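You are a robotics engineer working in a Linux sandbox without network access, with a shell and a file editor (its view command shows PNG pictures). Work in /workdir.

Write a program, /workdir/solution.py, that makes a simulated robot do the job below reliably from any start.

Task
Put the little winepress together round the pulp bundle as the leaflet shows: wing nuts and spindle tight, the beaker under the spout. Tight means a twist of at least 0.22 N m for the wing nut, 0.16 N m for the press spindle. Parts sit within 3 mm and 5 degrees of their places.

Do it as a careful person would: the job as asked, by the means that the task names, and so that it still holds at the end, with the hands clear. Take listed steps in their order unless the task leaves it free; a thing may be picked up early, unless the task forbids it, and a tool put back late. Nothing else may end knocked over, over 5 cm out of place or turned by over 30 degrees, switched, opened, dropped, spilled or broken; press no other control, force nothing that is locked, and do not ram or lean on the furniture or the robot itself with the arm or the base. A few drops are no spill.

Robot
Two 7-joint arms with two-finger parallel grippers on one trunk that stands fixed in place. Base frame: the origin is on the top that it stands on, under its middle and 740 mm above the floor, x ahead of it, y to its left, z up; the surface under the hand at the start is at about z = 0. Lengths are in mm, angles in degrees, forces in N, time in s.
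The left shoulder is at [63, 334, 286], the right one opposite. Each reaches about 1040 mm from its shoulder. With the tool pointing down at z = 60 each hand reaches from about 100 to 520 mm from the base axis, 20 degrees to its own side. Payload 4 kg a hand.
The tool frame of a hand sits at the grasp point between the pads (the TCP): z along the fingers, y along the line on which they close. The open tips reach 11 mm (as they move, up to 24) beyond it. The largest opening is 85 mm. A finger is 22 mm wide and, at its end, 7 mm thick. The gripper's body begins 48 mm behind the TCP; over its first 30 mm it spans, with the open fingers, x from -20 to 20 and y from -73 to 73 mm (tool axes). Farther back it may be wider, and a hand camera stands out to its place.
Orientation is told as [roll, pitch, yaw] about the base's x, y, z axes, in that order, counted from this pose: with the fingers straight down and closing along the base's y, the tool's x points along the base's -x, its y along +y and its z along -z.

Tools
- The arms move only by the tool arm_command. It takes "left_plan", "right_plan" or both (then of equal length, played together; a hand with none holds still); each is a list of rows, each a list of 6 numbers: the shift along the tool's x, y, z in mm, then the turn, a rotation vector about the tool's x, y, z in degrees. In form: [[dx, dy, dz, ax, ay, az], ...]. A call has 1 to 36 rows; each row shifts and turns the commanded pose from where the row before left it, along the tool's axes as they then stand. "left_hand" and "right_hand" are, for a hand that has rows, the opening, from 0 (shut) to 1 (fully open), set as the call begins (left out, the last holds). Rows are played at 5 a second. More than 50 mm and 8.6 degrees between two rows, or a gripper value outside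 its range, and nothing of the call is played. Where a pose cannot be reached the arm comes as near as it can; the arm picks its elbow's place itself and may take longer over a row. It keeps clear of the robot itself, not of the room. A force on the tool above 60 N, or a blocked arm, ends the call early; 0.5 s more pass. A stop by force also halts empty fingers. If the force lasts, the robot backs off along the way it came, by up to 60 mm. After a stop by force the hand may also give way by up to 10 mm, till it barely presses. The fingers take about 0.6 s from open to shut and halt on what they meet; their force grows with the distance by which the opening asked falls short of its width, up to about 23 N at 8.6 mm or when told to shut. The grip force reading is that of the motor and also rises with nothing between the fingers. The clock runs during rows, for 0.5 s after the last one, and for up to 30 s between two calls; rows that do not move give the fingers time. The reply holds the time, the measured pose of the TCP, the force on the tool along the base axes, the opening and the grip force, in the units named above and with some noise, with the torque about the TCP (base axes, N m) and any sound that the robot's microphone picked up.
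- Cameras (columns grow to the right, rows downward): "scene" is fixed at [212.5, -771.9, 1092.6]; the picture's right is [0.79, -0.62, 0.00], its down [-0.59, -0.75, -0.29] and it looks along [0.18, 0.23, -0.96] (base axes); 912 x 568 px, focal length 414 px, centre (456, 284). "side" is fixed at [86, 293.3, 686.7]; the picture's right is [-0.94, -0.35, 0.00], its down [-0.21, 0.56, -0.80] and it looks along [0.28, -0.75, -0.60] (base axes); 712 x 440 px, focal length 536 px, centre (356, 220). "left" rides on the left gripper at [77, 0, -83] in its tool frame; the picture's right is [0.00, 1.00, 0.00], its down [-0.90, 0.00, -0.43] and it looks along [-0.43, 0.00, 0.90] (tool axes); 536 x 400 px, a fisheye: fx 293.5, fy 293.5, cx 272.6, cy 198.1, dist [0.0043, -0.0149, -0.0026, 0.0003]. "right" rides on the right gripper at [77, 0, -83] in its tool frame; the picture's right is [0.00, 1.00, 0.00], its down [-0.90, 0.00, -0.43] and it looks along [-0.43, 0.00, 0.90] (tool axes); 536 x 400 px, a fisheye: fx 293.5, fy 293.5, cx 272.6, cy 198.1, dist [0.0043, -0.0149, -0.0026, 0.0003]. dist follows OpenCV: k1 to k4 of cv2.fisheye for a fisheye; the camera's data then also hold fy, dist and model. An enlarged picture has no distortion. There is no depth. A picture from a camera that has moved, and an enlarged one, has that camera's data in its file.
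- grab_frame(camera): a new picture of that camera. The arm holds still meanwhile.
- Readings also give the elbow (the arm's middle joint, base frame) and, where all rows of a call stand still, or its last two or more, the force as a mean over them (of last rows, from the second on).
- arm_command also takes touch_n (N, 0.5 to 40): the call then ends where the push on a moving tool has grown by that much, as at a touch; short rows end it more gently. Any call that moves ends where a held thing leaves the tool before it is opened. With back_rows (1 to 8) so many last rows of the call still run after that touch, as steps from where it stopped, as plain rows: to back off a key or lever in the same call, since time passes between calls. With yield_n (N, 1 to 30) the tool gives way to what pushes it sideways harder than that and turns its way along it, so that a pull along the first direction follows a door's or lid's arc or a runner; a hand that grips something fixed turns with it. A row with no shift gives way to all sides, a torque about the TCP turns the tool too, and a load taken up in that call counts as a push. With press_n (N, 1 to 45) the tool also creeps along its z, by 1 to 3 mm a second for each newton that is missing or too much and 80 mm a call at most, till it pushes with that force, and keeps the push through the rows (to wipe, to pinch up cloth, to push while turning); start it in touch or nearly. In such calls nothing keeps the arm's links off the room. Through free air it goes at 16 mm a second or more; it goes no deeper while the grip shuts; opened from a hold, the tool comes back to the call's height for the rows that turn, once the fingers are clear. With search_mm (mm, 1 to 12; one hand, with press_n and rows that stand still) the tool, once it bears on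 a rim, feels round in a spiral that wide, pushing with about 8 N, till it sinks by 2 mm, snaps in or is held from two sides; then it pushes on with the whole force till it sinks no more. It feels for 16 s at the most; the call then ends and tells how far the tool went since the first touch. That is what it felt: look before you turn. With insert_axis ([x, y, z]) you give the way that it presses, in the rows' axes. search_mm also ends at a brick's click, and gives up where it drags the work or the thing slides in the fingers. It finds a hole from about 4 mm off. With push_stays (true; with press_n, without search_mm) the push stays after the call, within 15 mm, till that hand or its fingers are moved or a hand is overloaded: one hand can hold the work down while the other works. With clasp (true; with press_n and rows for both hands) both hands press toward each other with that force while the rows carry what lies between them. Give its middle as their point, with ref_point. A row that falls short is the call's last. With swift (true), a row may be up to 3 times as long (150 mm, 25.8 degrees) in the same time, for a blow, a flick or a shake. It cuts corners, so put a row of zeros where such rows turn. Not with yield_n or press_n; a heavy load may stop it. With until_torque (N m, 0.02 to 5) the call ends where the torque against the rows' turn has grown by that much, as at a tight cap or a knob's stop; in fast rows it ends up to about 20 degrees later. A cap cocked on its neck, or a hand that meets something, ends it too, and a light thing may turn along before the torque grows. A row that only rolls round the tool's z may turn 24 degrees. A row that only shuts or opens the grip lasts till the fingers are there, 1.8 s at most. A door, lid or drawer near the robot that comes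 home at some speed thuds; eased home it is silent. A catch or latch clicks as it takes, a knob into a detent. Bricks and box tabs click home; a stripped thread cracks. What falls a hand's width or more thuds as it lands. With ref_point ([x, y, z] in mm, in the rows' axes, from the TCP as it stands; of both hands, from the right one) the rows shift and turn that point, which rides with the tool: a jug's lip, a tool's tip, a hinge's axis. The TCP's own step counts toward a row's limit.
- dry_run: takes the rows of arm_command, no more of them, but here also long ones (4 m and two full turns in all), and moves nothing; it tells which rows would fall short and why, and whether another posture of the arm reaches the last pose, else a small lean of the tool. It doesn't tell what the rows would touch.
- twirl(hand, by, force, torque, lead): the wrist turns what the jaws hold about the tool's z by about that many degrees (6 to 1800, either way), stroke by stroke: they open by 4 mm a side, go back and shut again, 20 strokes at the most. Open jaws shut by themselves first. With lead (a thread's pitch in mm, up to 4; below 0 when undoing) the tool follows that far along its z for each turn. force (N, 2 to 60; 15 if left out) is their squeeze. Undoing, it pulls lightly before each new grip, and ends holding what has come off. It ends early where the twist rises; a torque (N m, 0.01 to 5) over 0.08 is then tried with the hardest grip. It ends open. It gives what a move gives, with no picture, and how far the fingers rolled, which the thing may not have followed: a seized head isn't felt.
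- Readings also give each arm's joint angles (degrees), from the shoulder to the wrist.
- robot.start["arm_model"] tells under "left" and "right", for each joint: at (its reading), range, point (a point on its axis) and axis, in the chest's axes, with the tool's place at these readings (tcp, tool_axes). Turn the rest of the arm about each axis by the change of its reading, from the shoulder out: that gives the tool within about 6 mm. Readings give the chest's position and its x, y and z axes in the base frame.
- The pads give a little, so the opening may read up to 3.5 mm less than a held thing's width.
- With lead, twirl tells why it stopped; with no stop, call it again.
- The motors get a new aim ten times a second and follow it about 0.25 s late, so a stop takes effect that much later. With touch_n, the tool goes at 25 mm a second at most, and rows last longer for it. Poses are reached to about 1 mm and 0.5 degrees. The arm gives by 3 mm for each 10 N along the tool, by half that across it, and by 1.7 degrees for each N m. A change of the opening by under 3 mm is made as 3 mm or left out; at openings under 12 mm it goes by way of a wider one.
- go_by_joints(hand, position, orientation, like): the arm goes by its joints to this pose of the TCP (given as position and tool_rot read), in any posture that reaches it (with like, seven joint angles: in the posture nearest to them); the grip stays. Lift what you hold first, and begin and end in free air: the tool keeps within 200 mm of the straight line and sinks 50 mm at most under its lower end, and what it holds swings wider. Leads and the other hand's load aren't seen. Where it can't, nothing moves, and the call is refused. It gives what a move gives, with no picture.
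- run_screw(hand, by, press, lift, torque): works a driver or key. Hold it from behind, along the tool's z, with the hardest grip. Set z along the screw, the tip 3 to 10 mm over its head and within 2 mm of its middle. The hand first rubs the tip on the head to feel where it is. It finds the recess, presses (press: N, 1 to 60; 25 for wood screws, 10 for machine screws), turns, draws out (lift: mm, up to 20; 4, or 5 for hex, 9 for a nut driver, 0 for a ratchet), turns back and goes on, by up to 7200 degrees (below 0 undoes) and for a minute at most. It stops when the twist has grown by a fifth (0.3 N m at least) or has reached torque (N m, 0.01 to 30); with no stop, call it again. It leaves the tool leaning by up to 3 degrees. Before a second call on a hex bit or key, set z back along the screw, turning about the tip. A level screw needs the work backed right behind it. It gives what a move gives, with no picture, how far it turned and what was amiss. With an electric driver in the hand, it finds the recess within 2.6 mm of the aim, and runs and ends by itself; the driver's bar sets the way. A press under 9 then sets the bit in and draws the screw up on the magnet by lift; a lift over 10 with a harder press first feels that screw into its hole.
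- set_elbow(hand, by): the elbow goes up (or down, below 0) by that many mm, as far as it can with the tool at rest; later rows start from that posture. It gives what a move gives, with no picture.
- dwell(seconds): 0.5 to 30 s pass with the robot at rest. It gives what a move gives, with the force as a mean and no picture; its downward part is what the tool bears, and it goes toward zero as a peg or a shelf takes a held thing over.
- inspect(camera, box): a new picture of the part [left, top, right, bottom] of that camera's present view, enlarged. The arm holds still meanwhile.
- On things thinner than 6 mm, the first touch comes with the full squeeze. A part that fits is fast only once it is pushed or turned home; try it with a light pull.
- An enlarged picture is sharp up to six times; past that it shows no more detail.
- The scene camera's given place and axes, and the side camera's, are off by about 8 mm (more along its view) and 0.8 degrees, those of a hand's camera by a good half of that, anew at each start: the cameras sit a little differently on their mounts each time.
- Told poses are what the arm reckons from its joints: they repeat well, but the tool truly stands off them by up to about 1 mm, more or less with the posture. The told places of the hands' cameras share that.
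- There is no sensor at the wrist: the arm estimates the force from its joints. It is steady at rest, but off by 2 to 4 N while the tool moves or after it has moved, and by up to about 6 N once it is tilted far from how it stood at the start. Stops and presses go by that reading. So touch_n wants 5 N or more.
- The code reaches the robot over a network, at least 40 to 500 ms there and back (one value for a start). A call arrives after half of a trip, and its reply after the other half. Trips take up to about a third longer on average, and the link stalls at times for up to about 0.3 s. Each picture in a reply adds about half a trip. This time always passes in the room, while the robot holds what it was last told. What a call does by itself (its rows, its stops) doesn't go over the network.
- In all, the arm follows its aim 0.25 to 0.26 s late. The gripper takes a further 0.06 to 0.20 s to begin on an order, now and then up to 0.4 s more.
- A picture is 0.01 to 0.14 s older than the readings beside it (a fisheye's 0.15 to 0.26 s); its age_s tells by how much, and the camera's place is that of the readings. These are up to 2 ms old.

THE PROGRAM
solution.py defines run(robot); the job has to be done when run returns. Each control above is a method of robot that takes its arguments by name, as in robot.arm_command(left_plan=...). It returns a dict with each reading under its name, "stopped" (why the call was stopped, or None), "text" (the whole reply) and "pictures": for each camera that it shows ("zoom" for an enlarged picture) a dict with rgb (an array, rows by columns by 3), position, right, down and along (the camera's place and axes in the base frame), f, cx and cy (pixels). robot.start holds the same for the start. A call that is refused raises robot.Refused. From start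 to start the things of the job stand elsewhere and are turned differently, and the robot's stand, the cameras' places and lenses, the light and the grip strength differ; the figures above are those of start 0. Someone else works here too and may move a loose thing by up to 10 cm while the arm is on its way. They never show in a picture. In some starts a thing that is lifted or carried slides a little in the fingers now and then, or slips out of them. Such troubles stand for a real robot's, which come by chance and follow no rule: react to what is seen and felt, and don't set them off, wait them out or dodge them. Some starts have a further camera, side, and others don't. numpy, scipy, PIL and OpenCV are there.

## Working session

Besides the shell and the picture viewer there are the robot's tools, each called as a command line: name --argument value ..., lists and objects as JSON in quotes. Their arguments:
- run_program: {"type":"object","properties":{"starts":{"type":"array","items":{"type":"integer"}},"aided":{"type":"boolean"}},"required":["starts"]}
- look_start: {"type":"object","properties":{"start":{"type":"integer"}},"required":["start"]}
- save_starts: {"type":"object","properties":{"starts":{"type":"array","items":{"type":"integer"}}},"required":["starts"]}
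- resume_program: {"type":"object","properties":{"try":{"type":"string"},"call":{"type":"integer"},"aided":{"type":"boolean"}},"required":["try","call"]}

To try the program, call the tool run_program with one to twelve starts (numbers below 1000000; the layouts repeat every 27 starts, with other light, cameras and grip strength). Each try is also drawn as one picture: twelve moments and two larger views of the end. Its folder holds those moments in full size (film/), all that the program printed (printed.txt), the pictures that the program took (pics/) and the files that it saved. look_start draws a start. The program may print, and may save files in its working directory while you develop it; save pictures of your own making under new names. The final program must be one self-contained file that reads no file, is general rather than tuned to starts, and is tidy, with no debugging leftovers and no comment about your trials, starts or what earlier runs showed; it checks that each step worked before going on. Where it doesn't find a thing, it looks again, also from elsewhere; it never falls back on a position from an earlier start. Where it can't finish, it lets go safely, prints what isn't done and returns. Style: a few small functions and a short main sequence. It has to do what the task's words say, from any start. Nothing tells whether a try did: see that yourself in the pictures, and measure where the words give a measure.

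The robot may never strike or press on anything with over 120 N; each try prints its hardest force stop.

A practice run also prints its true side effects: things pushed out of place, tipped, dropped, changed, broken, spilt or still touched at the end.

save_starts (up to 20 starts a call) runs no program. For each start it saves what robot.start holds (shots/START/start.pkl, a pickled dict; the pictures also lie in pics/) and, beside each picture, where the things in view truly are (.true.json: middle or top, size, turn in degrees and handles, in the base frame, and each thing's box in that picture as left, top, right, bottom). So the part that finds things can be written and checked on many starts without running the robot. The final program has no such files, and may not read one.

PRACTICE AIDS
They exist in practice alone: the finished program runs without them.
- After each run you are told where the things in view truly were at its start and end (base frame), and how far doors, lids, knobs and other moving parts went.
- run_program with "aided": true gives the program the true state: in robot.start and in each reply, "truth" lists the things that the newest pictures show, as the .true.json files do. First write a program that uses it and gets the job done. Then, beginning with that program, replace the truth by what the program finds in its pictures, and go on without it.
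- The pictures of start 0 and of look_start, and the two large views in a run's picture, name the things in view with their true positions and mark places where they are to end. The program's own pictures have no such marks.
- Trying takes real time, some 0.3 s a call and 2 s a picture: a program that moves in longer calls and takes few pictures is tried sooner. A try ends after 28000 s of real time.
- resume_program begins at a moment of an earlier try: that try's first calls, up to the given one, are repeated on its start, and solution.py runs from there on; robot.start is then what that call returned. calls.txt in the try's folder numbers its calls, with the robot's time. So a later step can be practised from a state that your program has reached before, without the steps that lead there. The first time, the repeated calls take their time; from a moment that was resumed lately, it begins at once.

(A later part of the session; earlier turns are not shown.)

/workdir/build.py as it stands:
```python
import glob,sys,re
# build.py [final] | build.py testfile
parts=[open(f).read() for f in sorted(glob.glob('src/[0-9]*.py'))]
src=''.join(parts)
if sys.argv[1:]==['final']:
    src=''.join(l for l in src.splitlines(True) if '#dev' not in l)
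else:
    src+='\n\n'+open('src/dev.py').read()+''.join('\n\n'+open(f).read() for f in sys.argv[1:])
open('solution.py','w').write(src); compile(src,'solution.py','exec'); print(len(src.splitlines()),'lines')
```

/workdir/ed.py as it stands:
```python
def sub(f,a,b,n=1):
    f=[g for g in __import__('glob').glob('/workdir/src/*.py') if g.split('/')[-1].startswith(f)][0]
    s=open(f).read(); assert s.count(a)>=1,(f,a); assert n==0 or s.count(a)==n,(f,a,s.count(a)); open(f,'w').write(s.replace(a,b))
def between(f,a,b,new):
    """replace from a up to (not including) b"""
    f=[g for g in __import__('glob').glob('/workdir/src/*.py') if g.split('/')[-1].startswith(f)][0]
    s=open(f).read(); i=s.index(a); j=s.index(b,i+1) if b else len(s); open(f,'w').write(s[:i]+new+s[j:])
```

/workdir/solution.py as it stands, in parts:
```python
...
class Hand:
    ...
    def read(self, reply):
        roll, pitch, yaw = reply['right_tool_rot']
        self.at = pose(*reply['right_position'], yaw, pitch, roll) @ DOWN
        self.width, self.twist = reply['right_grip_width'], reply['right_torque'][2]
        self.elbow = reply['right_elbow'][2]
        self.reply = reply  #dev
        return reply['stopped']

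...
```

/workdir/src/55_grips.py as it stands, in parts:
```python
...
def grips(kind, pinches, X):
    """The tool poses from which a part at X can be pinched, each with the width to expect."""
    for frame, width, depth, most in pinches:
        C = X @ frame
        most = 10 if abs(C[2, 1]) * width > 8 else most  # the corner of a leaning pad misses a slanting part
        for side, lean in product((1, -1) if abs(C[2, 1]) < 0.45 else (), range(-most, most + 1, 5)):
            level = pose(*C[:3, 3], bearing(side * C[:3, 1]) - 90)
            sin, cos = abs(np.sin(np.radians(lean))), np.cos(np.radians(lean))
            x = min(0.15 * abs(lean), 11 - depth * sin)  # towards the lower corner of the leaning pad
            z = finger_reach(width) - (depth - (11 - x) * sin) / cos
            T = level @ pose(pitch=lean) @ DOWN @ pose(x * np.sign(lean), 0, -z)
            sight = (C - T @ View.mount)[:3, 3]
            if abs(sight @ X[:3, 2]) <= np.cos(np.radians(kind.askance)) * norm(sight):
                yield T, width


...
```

```bash
cd /workdir && for r in runs/03[5-9]_start* runs/04[012]_start*; do grep -E "^(locate spindle|grip spindle|TROUBLE.*spindle)" $r/log.txt | sed 's/\[/ /g; s/\]/ /g' | awk -v r=${r:5:3}${r:14} '$1=="grip"{s=s" |"$3" l"$9" w"$11; n++} $1=="locate"&&($7>60||$7<-60){s=s" "$8} $1=="TROUBLE"{s=s" !"$4} END{if(n>1)print r,s}'; done | cut -c1-200; sed -n '/^def spindle_shape/,/^def /p' src/20_shapes.py
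```

```text
035102  |stop l15. w56 -0.4 -0.2 |direct l35. w56 2.7 8.
035104  |stop l35. w13 3. 1.9 |direct l-5. w56 |direct l-10. w56
03594  |stop l-5. w56 -1.4 -0.7 |direct l30. w56 1.8 2.
03597  |direct l-35. w56 0.5 1.3 !is |direct l-35. w56 7.8 7.4
036104  |stop l-35. w13 7. 7.3 |direct l-0. w56
03684  |stop l-25. w56 -0.7 -0.4 |direct l25. w56 5.8 11.6
03687  |stop l-5. w56 -0.1 0.8 |direct l30. w56 2.3 8.6
03690  |direct l40. w56 -8.8 -9.6 !has |direct l-40. w56 8.5 9.9 !sits |direct l-5. w56
03696  |direct l45. w56 4.8 -2.3 |stop l-40. w56 -6.6 |stop l-45. w56 -8.7 |direct l35. w56 4.4 !cannot |stop l-45. w56 |stop l-30. w56 |stop l-45. w56 |stop l-30. w56 |stop l-45. w56 |stop l-30. w56 
03698  |stop l w !cannot |stop l-5. w16 7.2 -2.1 |direct l35. w56 -2.3 -2.4
03890  |direct l-10. w56 |direct l30. w56 4.6 7.6 |stop l w !cannot |stop l w !cannot |stop l w !cannot |stop l w !cannot |stop l w !cannot |stop l w !cannot |stop l-30. w56 -5.8 |stop l-45. w56 |stop
03996  |stop l-40. w56 -11.6 |stop l-45. w56 -7.9 |stop l-40. w56 -7.6 !cannot |stop l-45. w56 -0.9 |stop l-30. w56 -11.9 |stop l-45. w56 -6.4 !cannot |stop l-30. w56 -10.3 |stop l-30. w56 -7. |stop l
04096  |stop l-40. w56 -10.4 |stop l20. w21.5 |direct l0. w56
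041110  |stop l-5. w56 11.2 1.2 |direct l35. w56 -0.2 3.6
041111  |stop l w !cannot |stop l-15. w56 -0.3 |stop l w !cannot |stop l w !cannot |stop l-15. w56 27.1 |stop l w !cannot |stop l-20. w13 7. 8.2 |direct l25. w56 7.3 7.7
041114  |stop l-5. w56 -4.9 -4. |direct l30. w56 8.5 9.3
042120  |stop l-25. w13 -2.2 -4.9 |direct l-0. w56
042121  |stop l-5. w56 -1.5 -1.1 |direct l25. w56 -1.4 -1.1
042122  |stop l w !cannot |stop l-20. w56 -0.5 |stop l w !cannot |stop l-20. w56 1.7 |stop l-25. w56 -8.2 |stop l-25. w56 -6.8 -6.7 -7.4 2.2 !cannot |stop l-15. w56 5.6 6.9 |direct l40. w56 -0.4 2.5 !
042125  |stop l w !cannot |stop l-0. w16 -2.9 -5.7 |direct l35. w56 -4. -3.5
042126  |stop l-15. w56 0.2 -1.7 |direct l30. w56 2.6 2.7
042129  |stop l-15. w56 -0.9 -0.8 |direct l35. w56 -4.6 -6.4
def spindle_shape():
    bar = np.vstack([box((-x, x), (-y, y), (60.5 - z, 60.5 + z))
                     for x, y, z in ((27.6, 3.6, 4.6), (24.2, 6.6, 4.8), (23.5, 3.8, 8), (26.5, 5.6, 6.9))])
    pilot = np.vstack([rod(2.7, 0, 1), rod(5.2, 3.7, 21)])
    shape = Shape([bar, pilot, rod(6.7, 21, 49.5), rod(10.9, 49.5, 67.5)], spacing=1.5)
    tip = shape.creases[shape.creases[:, 2] < 4]
    shape.creases = np.vstack([shape.creases] + [tip] * 4)  # only the tip shows a swing about the handle
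    return shape


def leaflet_shape():
```

```bash
cd /workdir && cat > e19.py <<'E'
exec(open('ed.py').read())
sub('55','most = 10 if abs(C[2, 1]) * width > 8 else most','most = 10 if abs(C[2, 1]) > 0.23 else most')
E
python3 e19.py && python3 build.py && python3 -c "import ast;ast.parse(open('solution.py').read())"
```

```text
1680 lines
```

run_program --starts '[137,138,140,142,144,147,148,151,155,130,131,132]'

```text
start 137: the program ran to its end; ended at 1204 s after 597 calls; force stops 0; side effects: none; picture: runs/043_start137/film.png
truly, at the start (base frame, mm): winepress base middle [365.0, -503.0, 101.0], turned -95.0 degrees; oak stave middle [205.0, -161.0, 52.0], turned -123.0 degrees; oak stave middle [177.0, -205.0, 52.0], turned -123.0 degrees; oak stave middle [148.0, -249.0, 52.0], turned -123.0 degrees; oak stave middle [245.0, -187.0, 52.0], turned -123.0 degrees; oak stave middle [217.0, -231.0, 52.0], turned -123.0 degrees; oak stave middle [189.0, -275.0, 52.0], turned -123.0 degrees; oak stave middle [285.0, -213.0, 52.0], turned -123.0 degrees; oak stave middle [257.0, -257.0, 52.0], turned -123.0 degrees; oak stave middle [229.0, -301.0, 52.0], turned -123.0 degrees; tied pulp bundle middle [325.0, -754.0, 34.0], turned -85.0 degrees; steel hoop middle [452.0, -207.0, 10.0], turned -82.0 degrees; wooden follower middle [155.0, -909.0, 22.0], turned -158.0 degrees; crossbeam middle [445.0, -825.0, 9.0], turned -90.0 degrees; juice beaker middle [177.0, -491.0, 19.0], turned -62.0 degrees; wing nut middle [206.0, -711.0, 10.0], turned 136.0 degrees
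truly, at the end (base frame, mm): winepress base middle [364.0, -503.0, 101.0], turned -95.0 degrees; oak stave middle [334.0, -521.0, 105.0], turned 104.0 degrees; oak stave middle [397.0, -565.0, 105.0], turned -175.0 degrees; oak stave middle [407.0, -448.0, 105.0], turned 165.0 degrees; oak stave middle [433.0, -547.0, 105.0], turned -135.0 degrees; oak stave middle [357.0, -554.0, 105.0], turned 145.0 degrees; oak stave middle [440.0, -471.0, 105.0], turned 125.0 degrees; oak stave middle [338.0, -480.0, 105.0], turned 65.0 degrees; oak stave middle [366.0, -451.0, 105.0], turned -155.0 degrees; oak stave middle [450.0, -510.0, 105.0], turned 85.0 degrees; tied pulp bundle middle [391.0, -506.0, 106.0], turned 180.0 degrees; steel hoop middle [392.0, -506.0, 146.0], turned 21.0 degrees; wooden follower middle [391.0, -506.0, 136.0], turned -178.0 degrees; crossbeam middle [392.0, -505.0, 181.0], turned -95.0 degrees; juice beaker middle [276.0, -494.0, 23.0], turned -106.0 degrees; wing nut middle [402.0, -381.0, 201.0], turned -36.0 degrees
The winepress is together.

start 138: the program ran to its end; ended at 1394 s after 694 calls; force stops 0; side effects: none; picture: runs/043_start138/film.png
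truly, at the start (base frame, mm): winepress base middle [347.0, -323.0, 101.0], turned 1.0 degrees; oak stave middle [125.0, -4.0, 52.0], turned -73.0 degrees; oak stave middle [140.0, -54.0, 52.0], turned -73.0 degrees; oak stave middle [156.0, -103.0, 52.0], turned -73.0 degrees; oak stave middle [170.0, 10.0, 52.0], turned -73.0 degrees; oak stave middle [186.0, -39.0, 52.0], turned -73.0 degrees; oak stave middle [202.0, -89.0, 52.0], turned -73.0 degrees; oak stave middle [216.0, 25.0, 52.0], turned -73.0 degrees; oak stave middle [232.0, -25.0, 52.0], turned -73.0 degrees; oak stave middle [247.0, -75.0, 52.0], turned -73.0 degrees; tied pulp bundle middle [267.0, -543.0, 34.0], turned -103.0 degrees; steel hoop middle [409.0, -12.0, 10.0], turned -112.0 degrees; wooden follower middle [82.0, -671.0, 22.0], turned 145.0 degrees; crossbeam middle [572.0, -519.0, 9.0], turned 174.0 degrees; juice beaker middle [245.0, -740.0, 19.0], turned 43.0 degrees; wing nut middle [380.0, -533.0, 10.0], turned -46.0 degrees
truly, at the end (base frame, mm): winepress base middle [348.0, -323.0, 101.0], turned 1.0 degrees; oak stave middle [296.0, -327.0, 105.0], turned -59.0 degrees; oak stave middle [308.0, -251.0, 105.0], turned -139.0 degrees; oak stave middle [328.0, -352.0, 105.0], turned 161.0 degrees; oak stave middle [288.0, -286.0, 105.0], turned -99.0 degrees; oak stave middle [369.0, -351.0, 105.0], turned -159.0 degrees; oak stave middle [346.0, -236.0, 105.0], turned 2.0 degrees; oak stave middle [405.0, -284.0, 105.0], turned -79.0 degrees; oak stave middle [399.0, -325.0, 105.0], turned 61.0 degrees; oak stave middle [384.0, -249.0, 105.0], turned 141.0 degrees; tied pulp bundle middle [348.0, -296.0, 106.0], turned -161.0 degrees; steel hoop middle [348.0,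 -296.0, 146.0], turned 157.0 degrees; wooden follower middle [348.0, -296.0, 136.0], turned 132.0 degrees; crossbeam middle [346.0, -296.0, 181.0], turned -179.0 degrees; juice beaker middle [350.0, -411.0, 23.0], turned 15.0 degrees; wing nut middle [472.0, -293.0, 201.0], turned 155.0 degrees
The winepress is together.

start 140: the program ran to its end; ended at 1209 s after 655 calls; force stops 0; side effects: none; picture: runs/043_start140/film.png
truly, at the start (base frame, mm): winepress base middle [365.0, -497.0, 101.0], turned -92.0 degrees; oak stave middle [224.0, -158.0, 52.0], turned -96.0 degrees; oak stave middle [219.0, -210.0, 52.0], turned -96.0 degrees; oak stave middle [214.0, -262.0, 52.0], turned -96.0 degrees; oak stave middle [272.0, -163.0, 52.0], turned -96.0 degrees; oak stave middle [267.0, -214.0, 52.0], turned -96.0 degrees; oak stave middle [262.0, -266.0, 52.0], turned -96.0 degrees; oak stave middle [320.0, -167.0, 52.0], turned -96.0 degrees; oak stave middle [315.0, -219.0, 52.0], turned -96.0 degrees; oak stave middle [310.0, -271.0, 52.0], turned -96.0 degrees; tied pulp bundle middle [105.0, -679.0, 28.0], turned 152.0 degrees; steel hoop middle [451.0, -198.0, 10.0], turned -168.0 degrees; wooden follower middle [165.0, -929.0, 22.0], turned 180.0 degrees; crossbeam middle [573.0, -727.0, 9.0], turned -12.0 degrees; juice beaker middle [142.0, -460.0, 19.0], turned 123.0 degrees; wing nut middle [571.0, -619.0, 10.0], turned -138.0 degrees
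truly, at the end (base frame, mm): winepress base middle [365.0, -497.0, 101.0], turned -93.0 degrees; oak stave middle [365.0, -445.0, 105.0], turned -153.0 degrees; oak stave middle [359.0, -549.0, 105.0], turned 147.0 degrees; oak stave middle [405.0, -440.0, 105.0], turned 167.0 degrees; oak stave middle [436.0, -538.0, 105.0], turned 47.0 degrees; oak stave middle [335.0, -516.0, 105.0], turned 108.0 degrees; oak stave middle [439.0, -462.0, 105.0], turned 127.0 degrees; oak stave middle [399.0, -557.0, 105.0], turned 7.0 degrees; oak stave middle [337.0, -476.0, 105.0], turned 67.0 degrees; oak stave middle [451.0, -502.0, 105.0], turned 87.0 degrees; tied pulp bundle middle [391.0, -498.0, 106.0], turned 89.0 degrees; steel hoop middle [392.0, -498.0, 146.0], turned 154.0 degrees; wooden follower middle [393.0, -498.0, 136.0], turned 162.0 degrees; crossbeam middle [392.0, -499.0, 181.0], turned -92.0 degrees; juice beaker middle [276.0, -493.0, 23.0], turned 70.0 degrees; wing nut middle [386.0, -623.0, 201.0], turned 97.0 degrees
The winepress is together.

start 142: the program ran to its end; ended at 1201 s after 618 calls; force stops 0; side effects: none; picture: runs/043_start142/film.png
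truly, at the start (base frame, mm): winepress base middle [349.0, -487.0, 101.0], turned -87.0 degrees; oak stave middle [192.0, -154.0, 52.0], turned -100.0 degrees; oak stave middle [183.0, -206.0, 52.0], turned -100.0 degrees; oak stave middle [174.0, -257.0, 52.0], turned -100.0 degrees; oak stave middle [239.0, -163.0, 52.0], turned -100.0 degrees; oak stave middle [230.0, -214.0, 52.0], turned -100.0 degrees; oak stave middle [221.0, -265.0, 52.0], turned -100.0 degrees; oak stave middle [286.0, -171.0, 52.0], turned -100.0 degrees; oak stave middle [277.0, -222.0, 52.0], turned -100.0 degrees; oak stave middle [268.0, -274.0, 52.0], turned -100.0 degrees; tied pulp bundle middle [97.0, -772.0, 28.0], turned 72.0 degrees; steel hoop middle [457.0, -152.0, 10.0], turned 0.0 degrees; wooden follower middle [150.0, -921.0, 22.0], turned 24.0 degrees; crossbeam middle [506.0, -822.0, 9.0], turned -92.0 degrees; juice beaker middle [145.0, -632.0, 19.0], turned 35.0 degrees; wing nut middle [355.0, -693.0, 10.0], turned 30.0 degrees
truly, at the end (base frame, mm): winepress base middle [344.0, -485.0, 101.0], turned -89.0 degrees; oak stave middle [315.0, -506.0, 105.0], turned 111.0 degrees; oak stave middle [382.0, -543.0, 105.0], turned -169.0 degrees; oak stave middle [380.0, -425.0, 105.0], turned 171.0 degrees; oak stave middle [315.0, -465.0, 105.0], turned 71.0 degrees; oak stave middle [342.0, -537.0, 105.0], turned 151.0 degrees; oak stave middle [416.0, -445.0, 105.0], turned 131.0 degrees; oak stave middle [417.0, -521.0, 105.0], turned 51.0 degrees; oak stave middle [430.0, -483.0, 105.0], turned 91.0 degrees; oak stave middle [340.0, -433.0, 105.0], turned -149.0 degrees; tied pulp bundle middle [370.0, -484.0, 106.0], turned -137.0 degrees; steel hoop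 middle [371.0, -484.0, 146.0], turned -104.0 degrees; wooden follower middle [372.0, -484.0, 136.0], turned 41.0 degrees; crossbeam middle [372.0, -485.0, 181.0], turned -89.0 degrees; juice beaker middle [256.0, -487.0, 23.0], turned -6.0 degrees; wing nut middle [374.0, -609.0, 201.0], turned 102.0 degrees
The winepress is together.

start 144: the program ran to its end; ended at 1408 s after 613 calls; force stops 0; side effects: none; picture: runs/043_start144/film.png
truly, at the start (base frame, mm): winepress base middle [344.0, -376.0, 101.0], turned -95.0 degrees; oak stave middle [171.0, 13.0, 52.0], turned -112.0 degrees; oak stave middle [152.0, -35.0, 52.0], turned -112.0 degrees; oak stave middle [132.0, -83.0, 52.0], turned -112.0 degrees; oak stave middle [216.0, -5.0, 52.0], turned -112.0 degrees; oak stave middle [196.0, -54.0, 52.0], turned -112.0 degrees; oak stave middle [176.0, -102.0, 52.0], turned -112.0 degrees; oak stave middle [260.0, -24.0, 52.0], turned -112.0 degrees; oak stave middle [240.0, -72.0, 52.0], turned -112.0 degrees; oak stave middle [220.0, -120.0, 52.0], turned -112.0 degrees; tied pulp bundle middle [65.0, -572.0, 28.0], turned 159.0 degrees; steel hoop middle [390.0, -107.0, 10.0], turned -101.0 degrees; wooden follower middle [215.0, -762.0, 22.0], turned -82.0 degrees; crossbeam middle [516.0, -652.0, 9.0], turned -1.0 degrees; juice beaker middle [137.0, -441.0, 19.0], turned -42.0 degrees; wing nut middle [549.0, -532.0, 10.0], turned 151.0 degrees
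truly, at the end (base frame, mm): winepress base middle [344.0, -376.0, 101.0], turned -95.0 degrees; oak stave middle [387.0, -321.0, 105.0], turned 165.0 degrees; oak stave middle [314.0, -394.0, 105.0], turned 105.0 degrees; oak stave middle [346.0, -324.0, 105.0], turned -155.0 degrees; oak stave middle [430.0, -384.0, 105.0], turned 85.0 degrees; oak stave middle [414.0, -420.0, 105.0], turned -135.0 degrees; oak stave middle [337.0, -428.0, 105.0], turned 145.0 degrees; oak stave middle [377.0, -438.0, 105.0], turned -175.0 degrees; oak stave middle [317.0, -353.0, 105.0], turned -115.0 degrees; oak stave middle [420.0, -344.0, 105.0], turned 125.0 degrees; tied pulp bundle middle [370.0, -378.0, 106.0], turned -161.0 degrees; steel hoop middle [372.0, -379.0, 146.0], turned -137.0 degrees; wooden follower middle [372.0, -379.0, 136.0], turned -72.0 degrees; crossbeam middle [372.0, -379.0, 181.0], turned -95.0 degrees; juice beaker middle [255.0, -368.0, 23.0], turned -108.0 degrees; wing nut middle [360.0, -503.0, 201.0], turned 118.0 degrees
The winepress is together.

start 147: the program ran to its end; ended at 1158 s after 609 calls; force stops 0; side effects: none; picture: runs/043_start147/film.png
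truly, at the start (base frame, mm): winepress base middle [333.0, -469.0, 101.0], turned -88.0 degrees; oak stave middle [186.0, -156.0, 52.0], turned -91.0 degrees; oak stave middle [185.0, -208.0, 52.0], turned -91.0 degrees; oak stave middle [184.0, -260.0, 52.0], turned -91.0 degrees; oak stave middle [234.0, -157.0, 52.0], turned -91.0 degrees; oak stave middle [233.0, -209.0, 52.0], turned -91.0 degrees; oak stave middle [232.0, -261.0, 52.0], turned -91.0 degrees; oak stave middle [282.0, -157.0, 52.0], turned -91.0 degrees; oak stave middle [281.0, -209.0, 52.0], turned -91.0 degrees; oak stave middle [280.0, -261.0, 52.0], turned -91.0 degrees; tied pulp bundle middle [115.0, -568.0, 28.0], turned -178.0 degrees; steel hoop middle [411.0, -192.0, 10.0], turned -111.0 degrees; wooden follower middle [198.0, -890.0, 22.0], turned 139.0 degrees; crossbeam middle [501.0, -791.0, 9.0], turned -115.0 degrees; juice beaker middle [382.0, -736.0, 19.0], turned 77.0 degrees; wing nut middle [579.0, -447.0, 10.0], turned -136.0 degrees
truly, at the end (base frame, mm): winepress base middle [333.0, -470.0, 101.0], turned -88.0 degrees; oak stave middle [305.0, -491.0, 105.0], turned 112.0 degrees; oak stave middle [404.0, -429.0, 105.0], turned 132.0 degrees; oak stave middle [369.0, -410.0, 105.0], turned 172.0 degrees; oak stave middle [419.0, -467.0, 105.0], turned 92.0 degrees; oak stave middle [332.0, -521.0, 105.0], turned 152.0 degrees; oak stave middle [373.0, -526.0, 105.0], turned -168.0 degrees; oak stave middle [304.0, -451.0, 105.0], turned 72.0 degrees; oak stave middle [407.0, -505.0, 105.0], turned 52.0 degrees; oak stave middle [329.0, -418.0, 105.0], turned 32.0 degrees; tied pulp bundle middle [360.0, -469.0, 106.0], turned -176.0 degrees; steel hoop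 middle [361.0, -469.0, 146.0], turned -20.0 degrees; wooden follower middle [361.0, -470.0, 136.0], turned 126.0 degrees; crossbeam middle [361.0, -468.0, 181.0], turned -88.0 degrees; juice beaker middle [243.0, -471.0, 23.0], turned -79.0 degrees; wing nut middle [356.0, -344.0, 201.0], turned 151.0 degrees
The winepress is together.

start 148: the program ran to its end; ended at 1398 s after 660 calls; force stops 0; side effects: none; picture: runs/043_start148/film.png
truly, at the start (base frame, mm): winepress base middle [412.0, -395.0, 101.0], turned -90.0 degrees; oak stave middle [153.0, -142.0, 52.0], turned -93.0 degrees; oak stave middle [150.0, -194.0, 52.0], turned -93.0 degrees; oak stave middle [147.0, -246.0, 52.0], turned -93.0 degrees; oak stave middle [201.0, -145.0, 52.0], turned -93.0 degrees; oak stave middle [198.0, -197.0, 52.0], turned -93.0 degrees; oak stave middle [195.0, -249.0, 52.0], turned -93.0 degrees; oak stave middle [249.0, -148.0, 52.0], turned -93.0 degrees; oak stave middle [246.0, -200.0, 52.0], turned -93.0 degrees; oak stave middle [243.0, -252.0, 52.0], turned -93.0 degrees; tied pulp bundle middle [134.0, -632.0, 32.0], turned 38.0 degrees; steel hoop middle [387.0, -106.0, 10.0], turned -104.0 degrees; wooden follower middle [225.0, -828.0, 22.0], turned -78.0 degrees; crossbeam middle [433.0, -744.0, 9.0], turned -90.0 degrees; juice beaker middle [180.0, -401.0, 19.0], turned -148.0 degrees; wing nut middle [137.0, -535.0, 10.0], turned 179.0 degrees
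truly, at the end (base frame, mm): winepress base middle [412.0, -395.0, 101.0], turned -90.0 degrees; oak stave middle [410.0, -343.0, 105.0], turned -150.0 degrees; oak stave middle [485.0, -357.0, 105.0], turned 130.0 degrees; oak stave middle [450.0, -336.0, 105.0], turned 170.0 degrees; oak stave middle [383.0, -374.0, 105.0], turned -110.0 degrees; oak stave middle [409.0, -447.0, 105.0], turned 150.0 degrees; oak stave middle [450.0, -454.0, 105.0], turned -170.0 degrees; oak stave middle [499.0, -395.0, 105.0], turned 90.0 degrees; oak stave middle [383.0, -416.0, 105.0], turned 110.0 degrees; oak stave middle [485.0, -433.0, 105.0], turned -130.0 degrees; tied pulp bundle middle [439.0, -396.0, 106.0], turned -7.0 degrees; steel hoop middle [440.0, -395.0, 146.0], turned -15.0 degrees; wooden follower middle [438.0, -396.0, 136.0], turned -93.0 degrees; crossbeam middle [440.0, -395.0, 181.0], turned -90.0 degrees; juice beaker middle [324.0, -395.0, 23.0], turned 136.0 degrees; wing nut middle [439.0, -520.0, 201.0], turned 124.0 degrees
The winepress is together.

start 151: the program ran to its end; ended at 1296 s after 699 calls; force stops 0; side effects: none; picture: runs/043_start151/film.png
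truly, at the start (base frame, mm): winepress base middle [354.0, -290.0, 101.0], turned -89.0 degrees; oak stave middle [130.0, 1.0, 52.0], turned -77.0 degrees; oak stave middle [141.0, -49.0, 52.0], turned -77.0 degrees; oak stave middle [153.0, -100.0, 52.0], turned -77.0 degrees; oak stave middle [176.0, 12.0, 52.0], turned -77.0 degrees; oak stave middle [188.0, -39.0, 52.0], turned -77.0 degrees; oak stave middle [200.0, -89.0, 52.0], turned -77.0 degrees; oak stave middle [223.0, 23.0, 52.0], turned -77.0 degrees; oak stave middle [235.0, -28.0, 52.0], turned -77.0 degrees; oak stave middle [247.0, -78.0, 52.0], turned -77.0 degrees; tied pulp bundle middle [203.0, -590.0, 31.0], turned 10.0 degrees; steel hoop middle [450.0, 75.0, 10.0], turned 6.0 degrees; wooden follower middle [200.0, -750.0, 22.0], turned -38.0 degrees; crossbeam middle [445.0, -625.0, 9.0], turned -90.0 degrees; juice beaker middle [163.0, -344.0, 19.0], turned -151.0 degrees; wing nut middle [510.0, -546.0, 10.0], turned -124.0 degrees
truly, at the end (base frame, mm): winepress base middle [353.0, -289.0, 101.0], turned -89.0 degrees; oak stave middle [325.0, -309.0, 105.0], turned 111.0 degrees; oak stave middle [426.0, -325.0, 105.0], turned -129.0 degrees; oak stave middle [349.0, -238.0, 105.0], turned -149.0 degrees; oak stave middle [392.0, -347.0, 105.0], turned -169.0 degrees; oak stave middle [425.0, -249.0, 105.0], turned 131.0 degrees; oak stave middle [351.0, -340.0, 105.0], turned 151.0 degrees; oak stave middle [389.0, -229.0, 105.0], turned 171.0 degrees; oak stave middle [439.0, -287.0, 105.0], turned -89.0 degrees; oak stave middle [324.0, -269.0, 105.0], turned -109.0 degrees; tied pulp bundle middle [381.0, -288.0, 106.0], turned -34.0 degrees; steel hoop middle [381.0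, -288.0, 146.0], turned 34.0 degrees; wooden follower middle [380.0, -287.0, 136.0], turned -54.0 degrees; crossbeam middle [380.0, -289.0, 181.0], turned 91.0 degrees; juice beaker middle [264.0, -290.0, 23.0], turned -91.0 degrees; wing nut middle [378.0, -163.0, 201.0], turned 111.0 degrees
The winepress is together.

start 155: the program ran to its end; ended at 1408 s after 634 calls; force stops 0; side effects: none; picture: runs/043_start155/film.png
truly, at the start (base frame, mm): winepress base middle [376.0, -526.0, 101.0], turned -84.0 degrees; oak stave middle [166.0, -178.0, 52.0], turned -65.0 degrees; oak stave middle [188.0, -226.0, 52.0], turned -65.0 degrees; oak stave middle [210.0, -273.0, 52.0], turned -65.0 degrees; oak stave middle [210.0, -158.0, 52.0], turned -65.0 degrees; oak stave middle [231.0, -206.0, 52.0], turned -65.0 degrees; oak stave middle [253.0, -253.0, 52.0], turned -65.0 degrees; oak stave middle [253.0, -138.0, 52.0], turned -65.0 degrees; oak stave middle [275.0, -186.0, 52.0], turned -65.0 degrees; oak stave middle [297.0, -233.0, 52.0], turned -65.0 degrees; tied pulp bundle middle [303.0, -768.0, 33.0], turned 42.0 degrees; steel hoop middle [446.0, -210.0, 10.0], turned -161.0 degrees; wooden follower middle [169.0, -922.0, 22.0], turned -2.0 degrees; crossbeam middle [547.0, -736.0, 9.0], turned -6.0 degrees; juice beaker middle [124.0, -445.0, 19.0], turned -143.0 degrees; wing nut middle [525.0, -930.0, 10.0], turned 5.0 degrees
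truly, at the end (base frame, mm): winepress base middle [376.0, -526.0, 101.0], turned -84.0 degrees; oak stave middle [445.0, -481.0, 105.0], turned 136.0 degrees; oak stave middle [408.0, -465.0, 105.0], turned 176.0 degrees; oak stave middle [346.0, -509.0, 105.0], turned -104.0 degrees; oak stave middle [350.0, -550.0, 105.0], turned 116.0 degrees; oak stave middle [379.0, -577.0, 105.0], turned 156.0 degrees; oak stave middle [420.0, -581.0, 105.0], turned 16.0 degrees; oak stave middle [453.0, -557.0, 105.0], turned 56.0 degrees; oak stave middle [462.0, -518.0, 105.0], turned 96.0 degrees; oak stave middle [369.0, -475.0, 105.0], turned 36.0 degrees; tied pulp bundle middle [404.0, -525.0, 106.0], turned -40.0 degrees; steel hoop middle [403.0, -525.0, 146.0], turned 115.0 degrees; wooden follower middle [405.0, -525.0, 136.0], turned 18.0 degrees; crossbeam middle [403.0, -524.0, 181.0], turned -84.0 degrees; juice beaker middle [287.0, -536.0, 23.0], turned 131.0 degrees; wing nut middle [416.0, -648.0, 201.0], turned 115.0 degrees
The winepress is together.

start 130: the program ran to its end; ended at 1696 s after 692 calls; force stops 0; side effects: none; picture: runs/043_start130/film.png
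truly, at the start (base frame, mm): winepress base middle [307.0, -520.0, 101.0], turned -92.0 degrees; oak stave middle [149.0, -178.0, 52.0], turned -94.0 degrees; oak stave middle [146.0, -230.0, 52.0], turned -94.0 degrees; oak stave middle [143.0, -282.0, 52.0], turned -94.0 degrees; oak stave middle [197.0, -181.0, 52.0], turned -94.0 degrees; oak stave middle [194.0, -233.0, 52.0], turned -94.0 degrees; oak stave middle [191.0, -285.0, 52.0], turned -94.0 degrees; oak stave middle [245.0, -184.0, 52.0], turned -94.0 degrees; oak stave middle [242.0, -236.0, 52.0], turned -94.0 degrees; oak stave middle [239.0, -288.0, 52.0], turned -94.0 degrees; tied pulp bundle middle [238.0, -748.0, 34.0], turned -77.0 degrees; steel hoop middle [393.0, -227.0, 10.0], turned -74.0 degrees; wooden follower middle [220.0, -910.0, 22.0], turned 52.0 degrees; crossbeam middle [463.0, -829.0, 9.0], turned -94.0 degrees; juice beaker middle [551.0, -634.0, 19.0], turned 18.0 degrees; wing nut middle [98.0, -645.0, 10.0], turned -2.0 degrees
truly, at the end (base frame, mm): winepress base middle [307.0, -520.0, 101.0], turned -92.0 degrees; oak stave middle [303.0, -571.0, 105.0], turned 147.0 degrees; oak stave middle [347.0, -462.0, 105.0], turned 168.0 degrees; oak stave middle [277.0, -539.0, 105.0], turned -72.0 degrees; oak stave middle [306.0, -468.0, 105.0], turned -152.0 degrees; oak stave middle [342.0, -580.0, 105.0], turned -172.0 degrees; oak stave middle [381.0, -484.0, 105.0], turned 128.0 degrees; oak stave middle [379.0, -560.0, 105.0], turned -132.0 degrees; oak stave middle [394.0, -523.0, 105.0], turned 88.0 degrees; oak stave middle [279.0, -499.0, 105.0], turned 68.0 degrees; tied pulp bundle middle [338.0, -522.0, 106.0], turned -153.0 degrees; steel hoop middle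 [335.0, -521.0, 146.0], turned -166.0 degrees; wooden follower middle [336.0, -521.0, 136.0], turned 77.0 degrees; crossbeam middle [335.0, -521.0, 181.0], turned -92.0 degrees; juice beaker middle [220.0, -516.0, 23.0], turned -23.0 degrees; wing nut middle [330.0, -646.0, 201.0], turned -79.0 degrees
The winepress is together.

start 131: the program ran to its end; ended at 1521 s after 674 calls; force stops 0; side effects: none; picture: runs/043_start131/film.png
truly, at the start (base frame, mm): winepress base middle [342.0, -485.0, 101.0], turned -91.0 degrees; oak stave middle [192.0, -191.0, 52.0], turned -83.0 degrees; oak stave middle [199.0, -243.0, 52.0], turned -83.0 degrees; oak stave middle [205.0, -295.0, 52.0], turned -83.0 degrees; oak stave middle [240.0, -185.0, 52.0], turned -83.0 degrees; oak stave middle [246.0, -237.0, 52.0], turned -83.0 degrees; oak stave middle [253.0, -288.0, 52.0], turned -83.0 degrees; oak stave middle [287.0, -179.0, 52.0], turned -83.0 degrees; oak stave middle [294.0, -231.0, 52.0], turned -83.0 degrees; oak stave middle [301.0, -282.0, 52.0], turned -83.0 degrees; tied pulp bundle middle [117.0, -679.0, 28.0], turned 148.0 degrees; steel hoop middle [421.0, -175.0, 10.0], turned -1.0 degrees; wooden follower middle [226.0, -909.0, 22.0], turned -120.0 degrees; crossbeam middle [468.0, -819.0, 9.0], turned -95.0 degrees; juice beaker middle [133.0, -519.0, 19.0], turned -9.0 degrees; wing nut middle [568.0, -678.0, 10.0], turned -103.0 degrees
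truly, at the end (base frame, mm): winepress base middle [341.0, -486.0, 101.0], turned -91.0 degrees; oak stave middle [378.0, -545.0, 105.0], turned -171.0 degrees; oak stave middle [414.0, -449.0, 105.0], turned 129.0 degrees; oak stave middle [379.0, -428.0, 105.0], turned 169.0 degrees; oak stave middle [312.0, -506.0, 105.0], turned 109.0 degrees; oak stave middle [337.0, -537.0, 105.0], turned 149.0 degrees; oak stave middle [312.0, -465.0, 105.0], turned 70.0 degrees; oak stave middle [414.0, -525.0, 105.0], turned 49.0 degrees; oak stave middle [427.0, -487.0, 105.0], turned 89.0 degrees; oak stave middle [339.0, -434.0, 105.0], turned 29.0 degrees; tied pulp bundle middle [367.0, -487.0, 106.0], turned 87.0 degrees; steel hoop middle [368.0, -487.0, 146.0], turned 43.0 degrees; wooden follower middle [367.0, -487.0, 136.0], turned -136.0 degrees; crossbeam middle [368.0, -487.0, 181.0], turned -91.0 degrees; juice beaker middle [251.0, -485.0, 23.0], turned -14.0 degrees; wing nut middle [370.0, -361.0, 201.0], turned 151.0 degrees
The winepress is together.

start 132: the program ran to its end; ended at 1265 s after 608 calls; force stops 0; side effects: none; picture: runs/043_start132/film.png
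truly, at the start (base frame, mm): winepress base middle [363.0, -410.0, 101.0], turned -90.0 degrees; oak stave middle [127.0, -90.0, 52.0], turned -94.0 degrees; oak stave middle [123.0, -142.0, 52.0], turned -94.0 degrees; oak stave middle [119.0, -194.0, 52.0], turned -94.0 degrees; oak stave middle [175.0, -93.0, 52.0], turned -94.0 degrees; oak stave middle [171.0, -145.0, 52.0], turned -94.0 degrees; oak stave middle [167.0, -197.0, 52.0], turned -94.0 degrees; oak stave middle [223.0, -97.0, 52.0], turned -94.0 degrees; oak stave middle [219.0, -149.0, 52.0], turned -94.0 degrees; oak stave middle [215.0, -201.0, 52.0], turned -94.0 degrees; tied pulp bundle middle [92.0, -629.0, 28.0], turned -46.0 degrees; steel hoop middle [418.0, -140.0, 10.0], turned -88.0 degrees; wooden follower middle [111.0, -775.0, 22.0], turned -174.0 degrees; crossbeam middle [554.0, -692.0, 9.0], turned 96.0 degrees; juice beaker middle [137.0, -461.0, 19.0], turned 28.0 degrees; wing nut middle [530.0, -414.0, 10.0], turned -154.0 degrees
truly, at the end (base frame, mm): winepress base middle [362.0, -410.0, 101.0], turned -90.0 degrees; oak stave middle [435.0, -448.0, 105.0], turned -130.0 degrees; oak stave middle [360.0, -462.0, 105.0], turned 150.0 degrees; oak stave middle [400.0, -351.0, 105.0], turned 170.0 degrees; oak stave middle [449.0, -410.0, 105.0], turned 91.0 degrees; oak stave middle [435.0, -372.0, 105.0], turned 130.0 degrees; oak stave middle [400.0, -468.0, 105.0], turned -170.0 degrees; oak stave middle [333.0, -390.0, 105.0], turned -110.0 degrees; oak stave middle [334.0, -431.0, 105.0], turned 110.0 degrees; oak stave middle [360.0, -358.0, 105.0], turned -150.0 degrees; tied pulp bundle middle [391.0, -410.0, 106.0], turned -91.0 degrees; steel hoop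 middle [390.0, -410.0, 146.0], turned 167.0 degrees; wooden follower middle [391.0, -410.0, 136.0], turned -159.0 degrees; crossbeam middle [390.0, -409.0, 181.0], turned 91.0 degrees; juice beaker middle [274.0, -410.0, 23.0], turned -12.0 degrees; wing nut middle [390.0, -535.0, 201.0], turned 120.0 degrees
The winepress is together.
```

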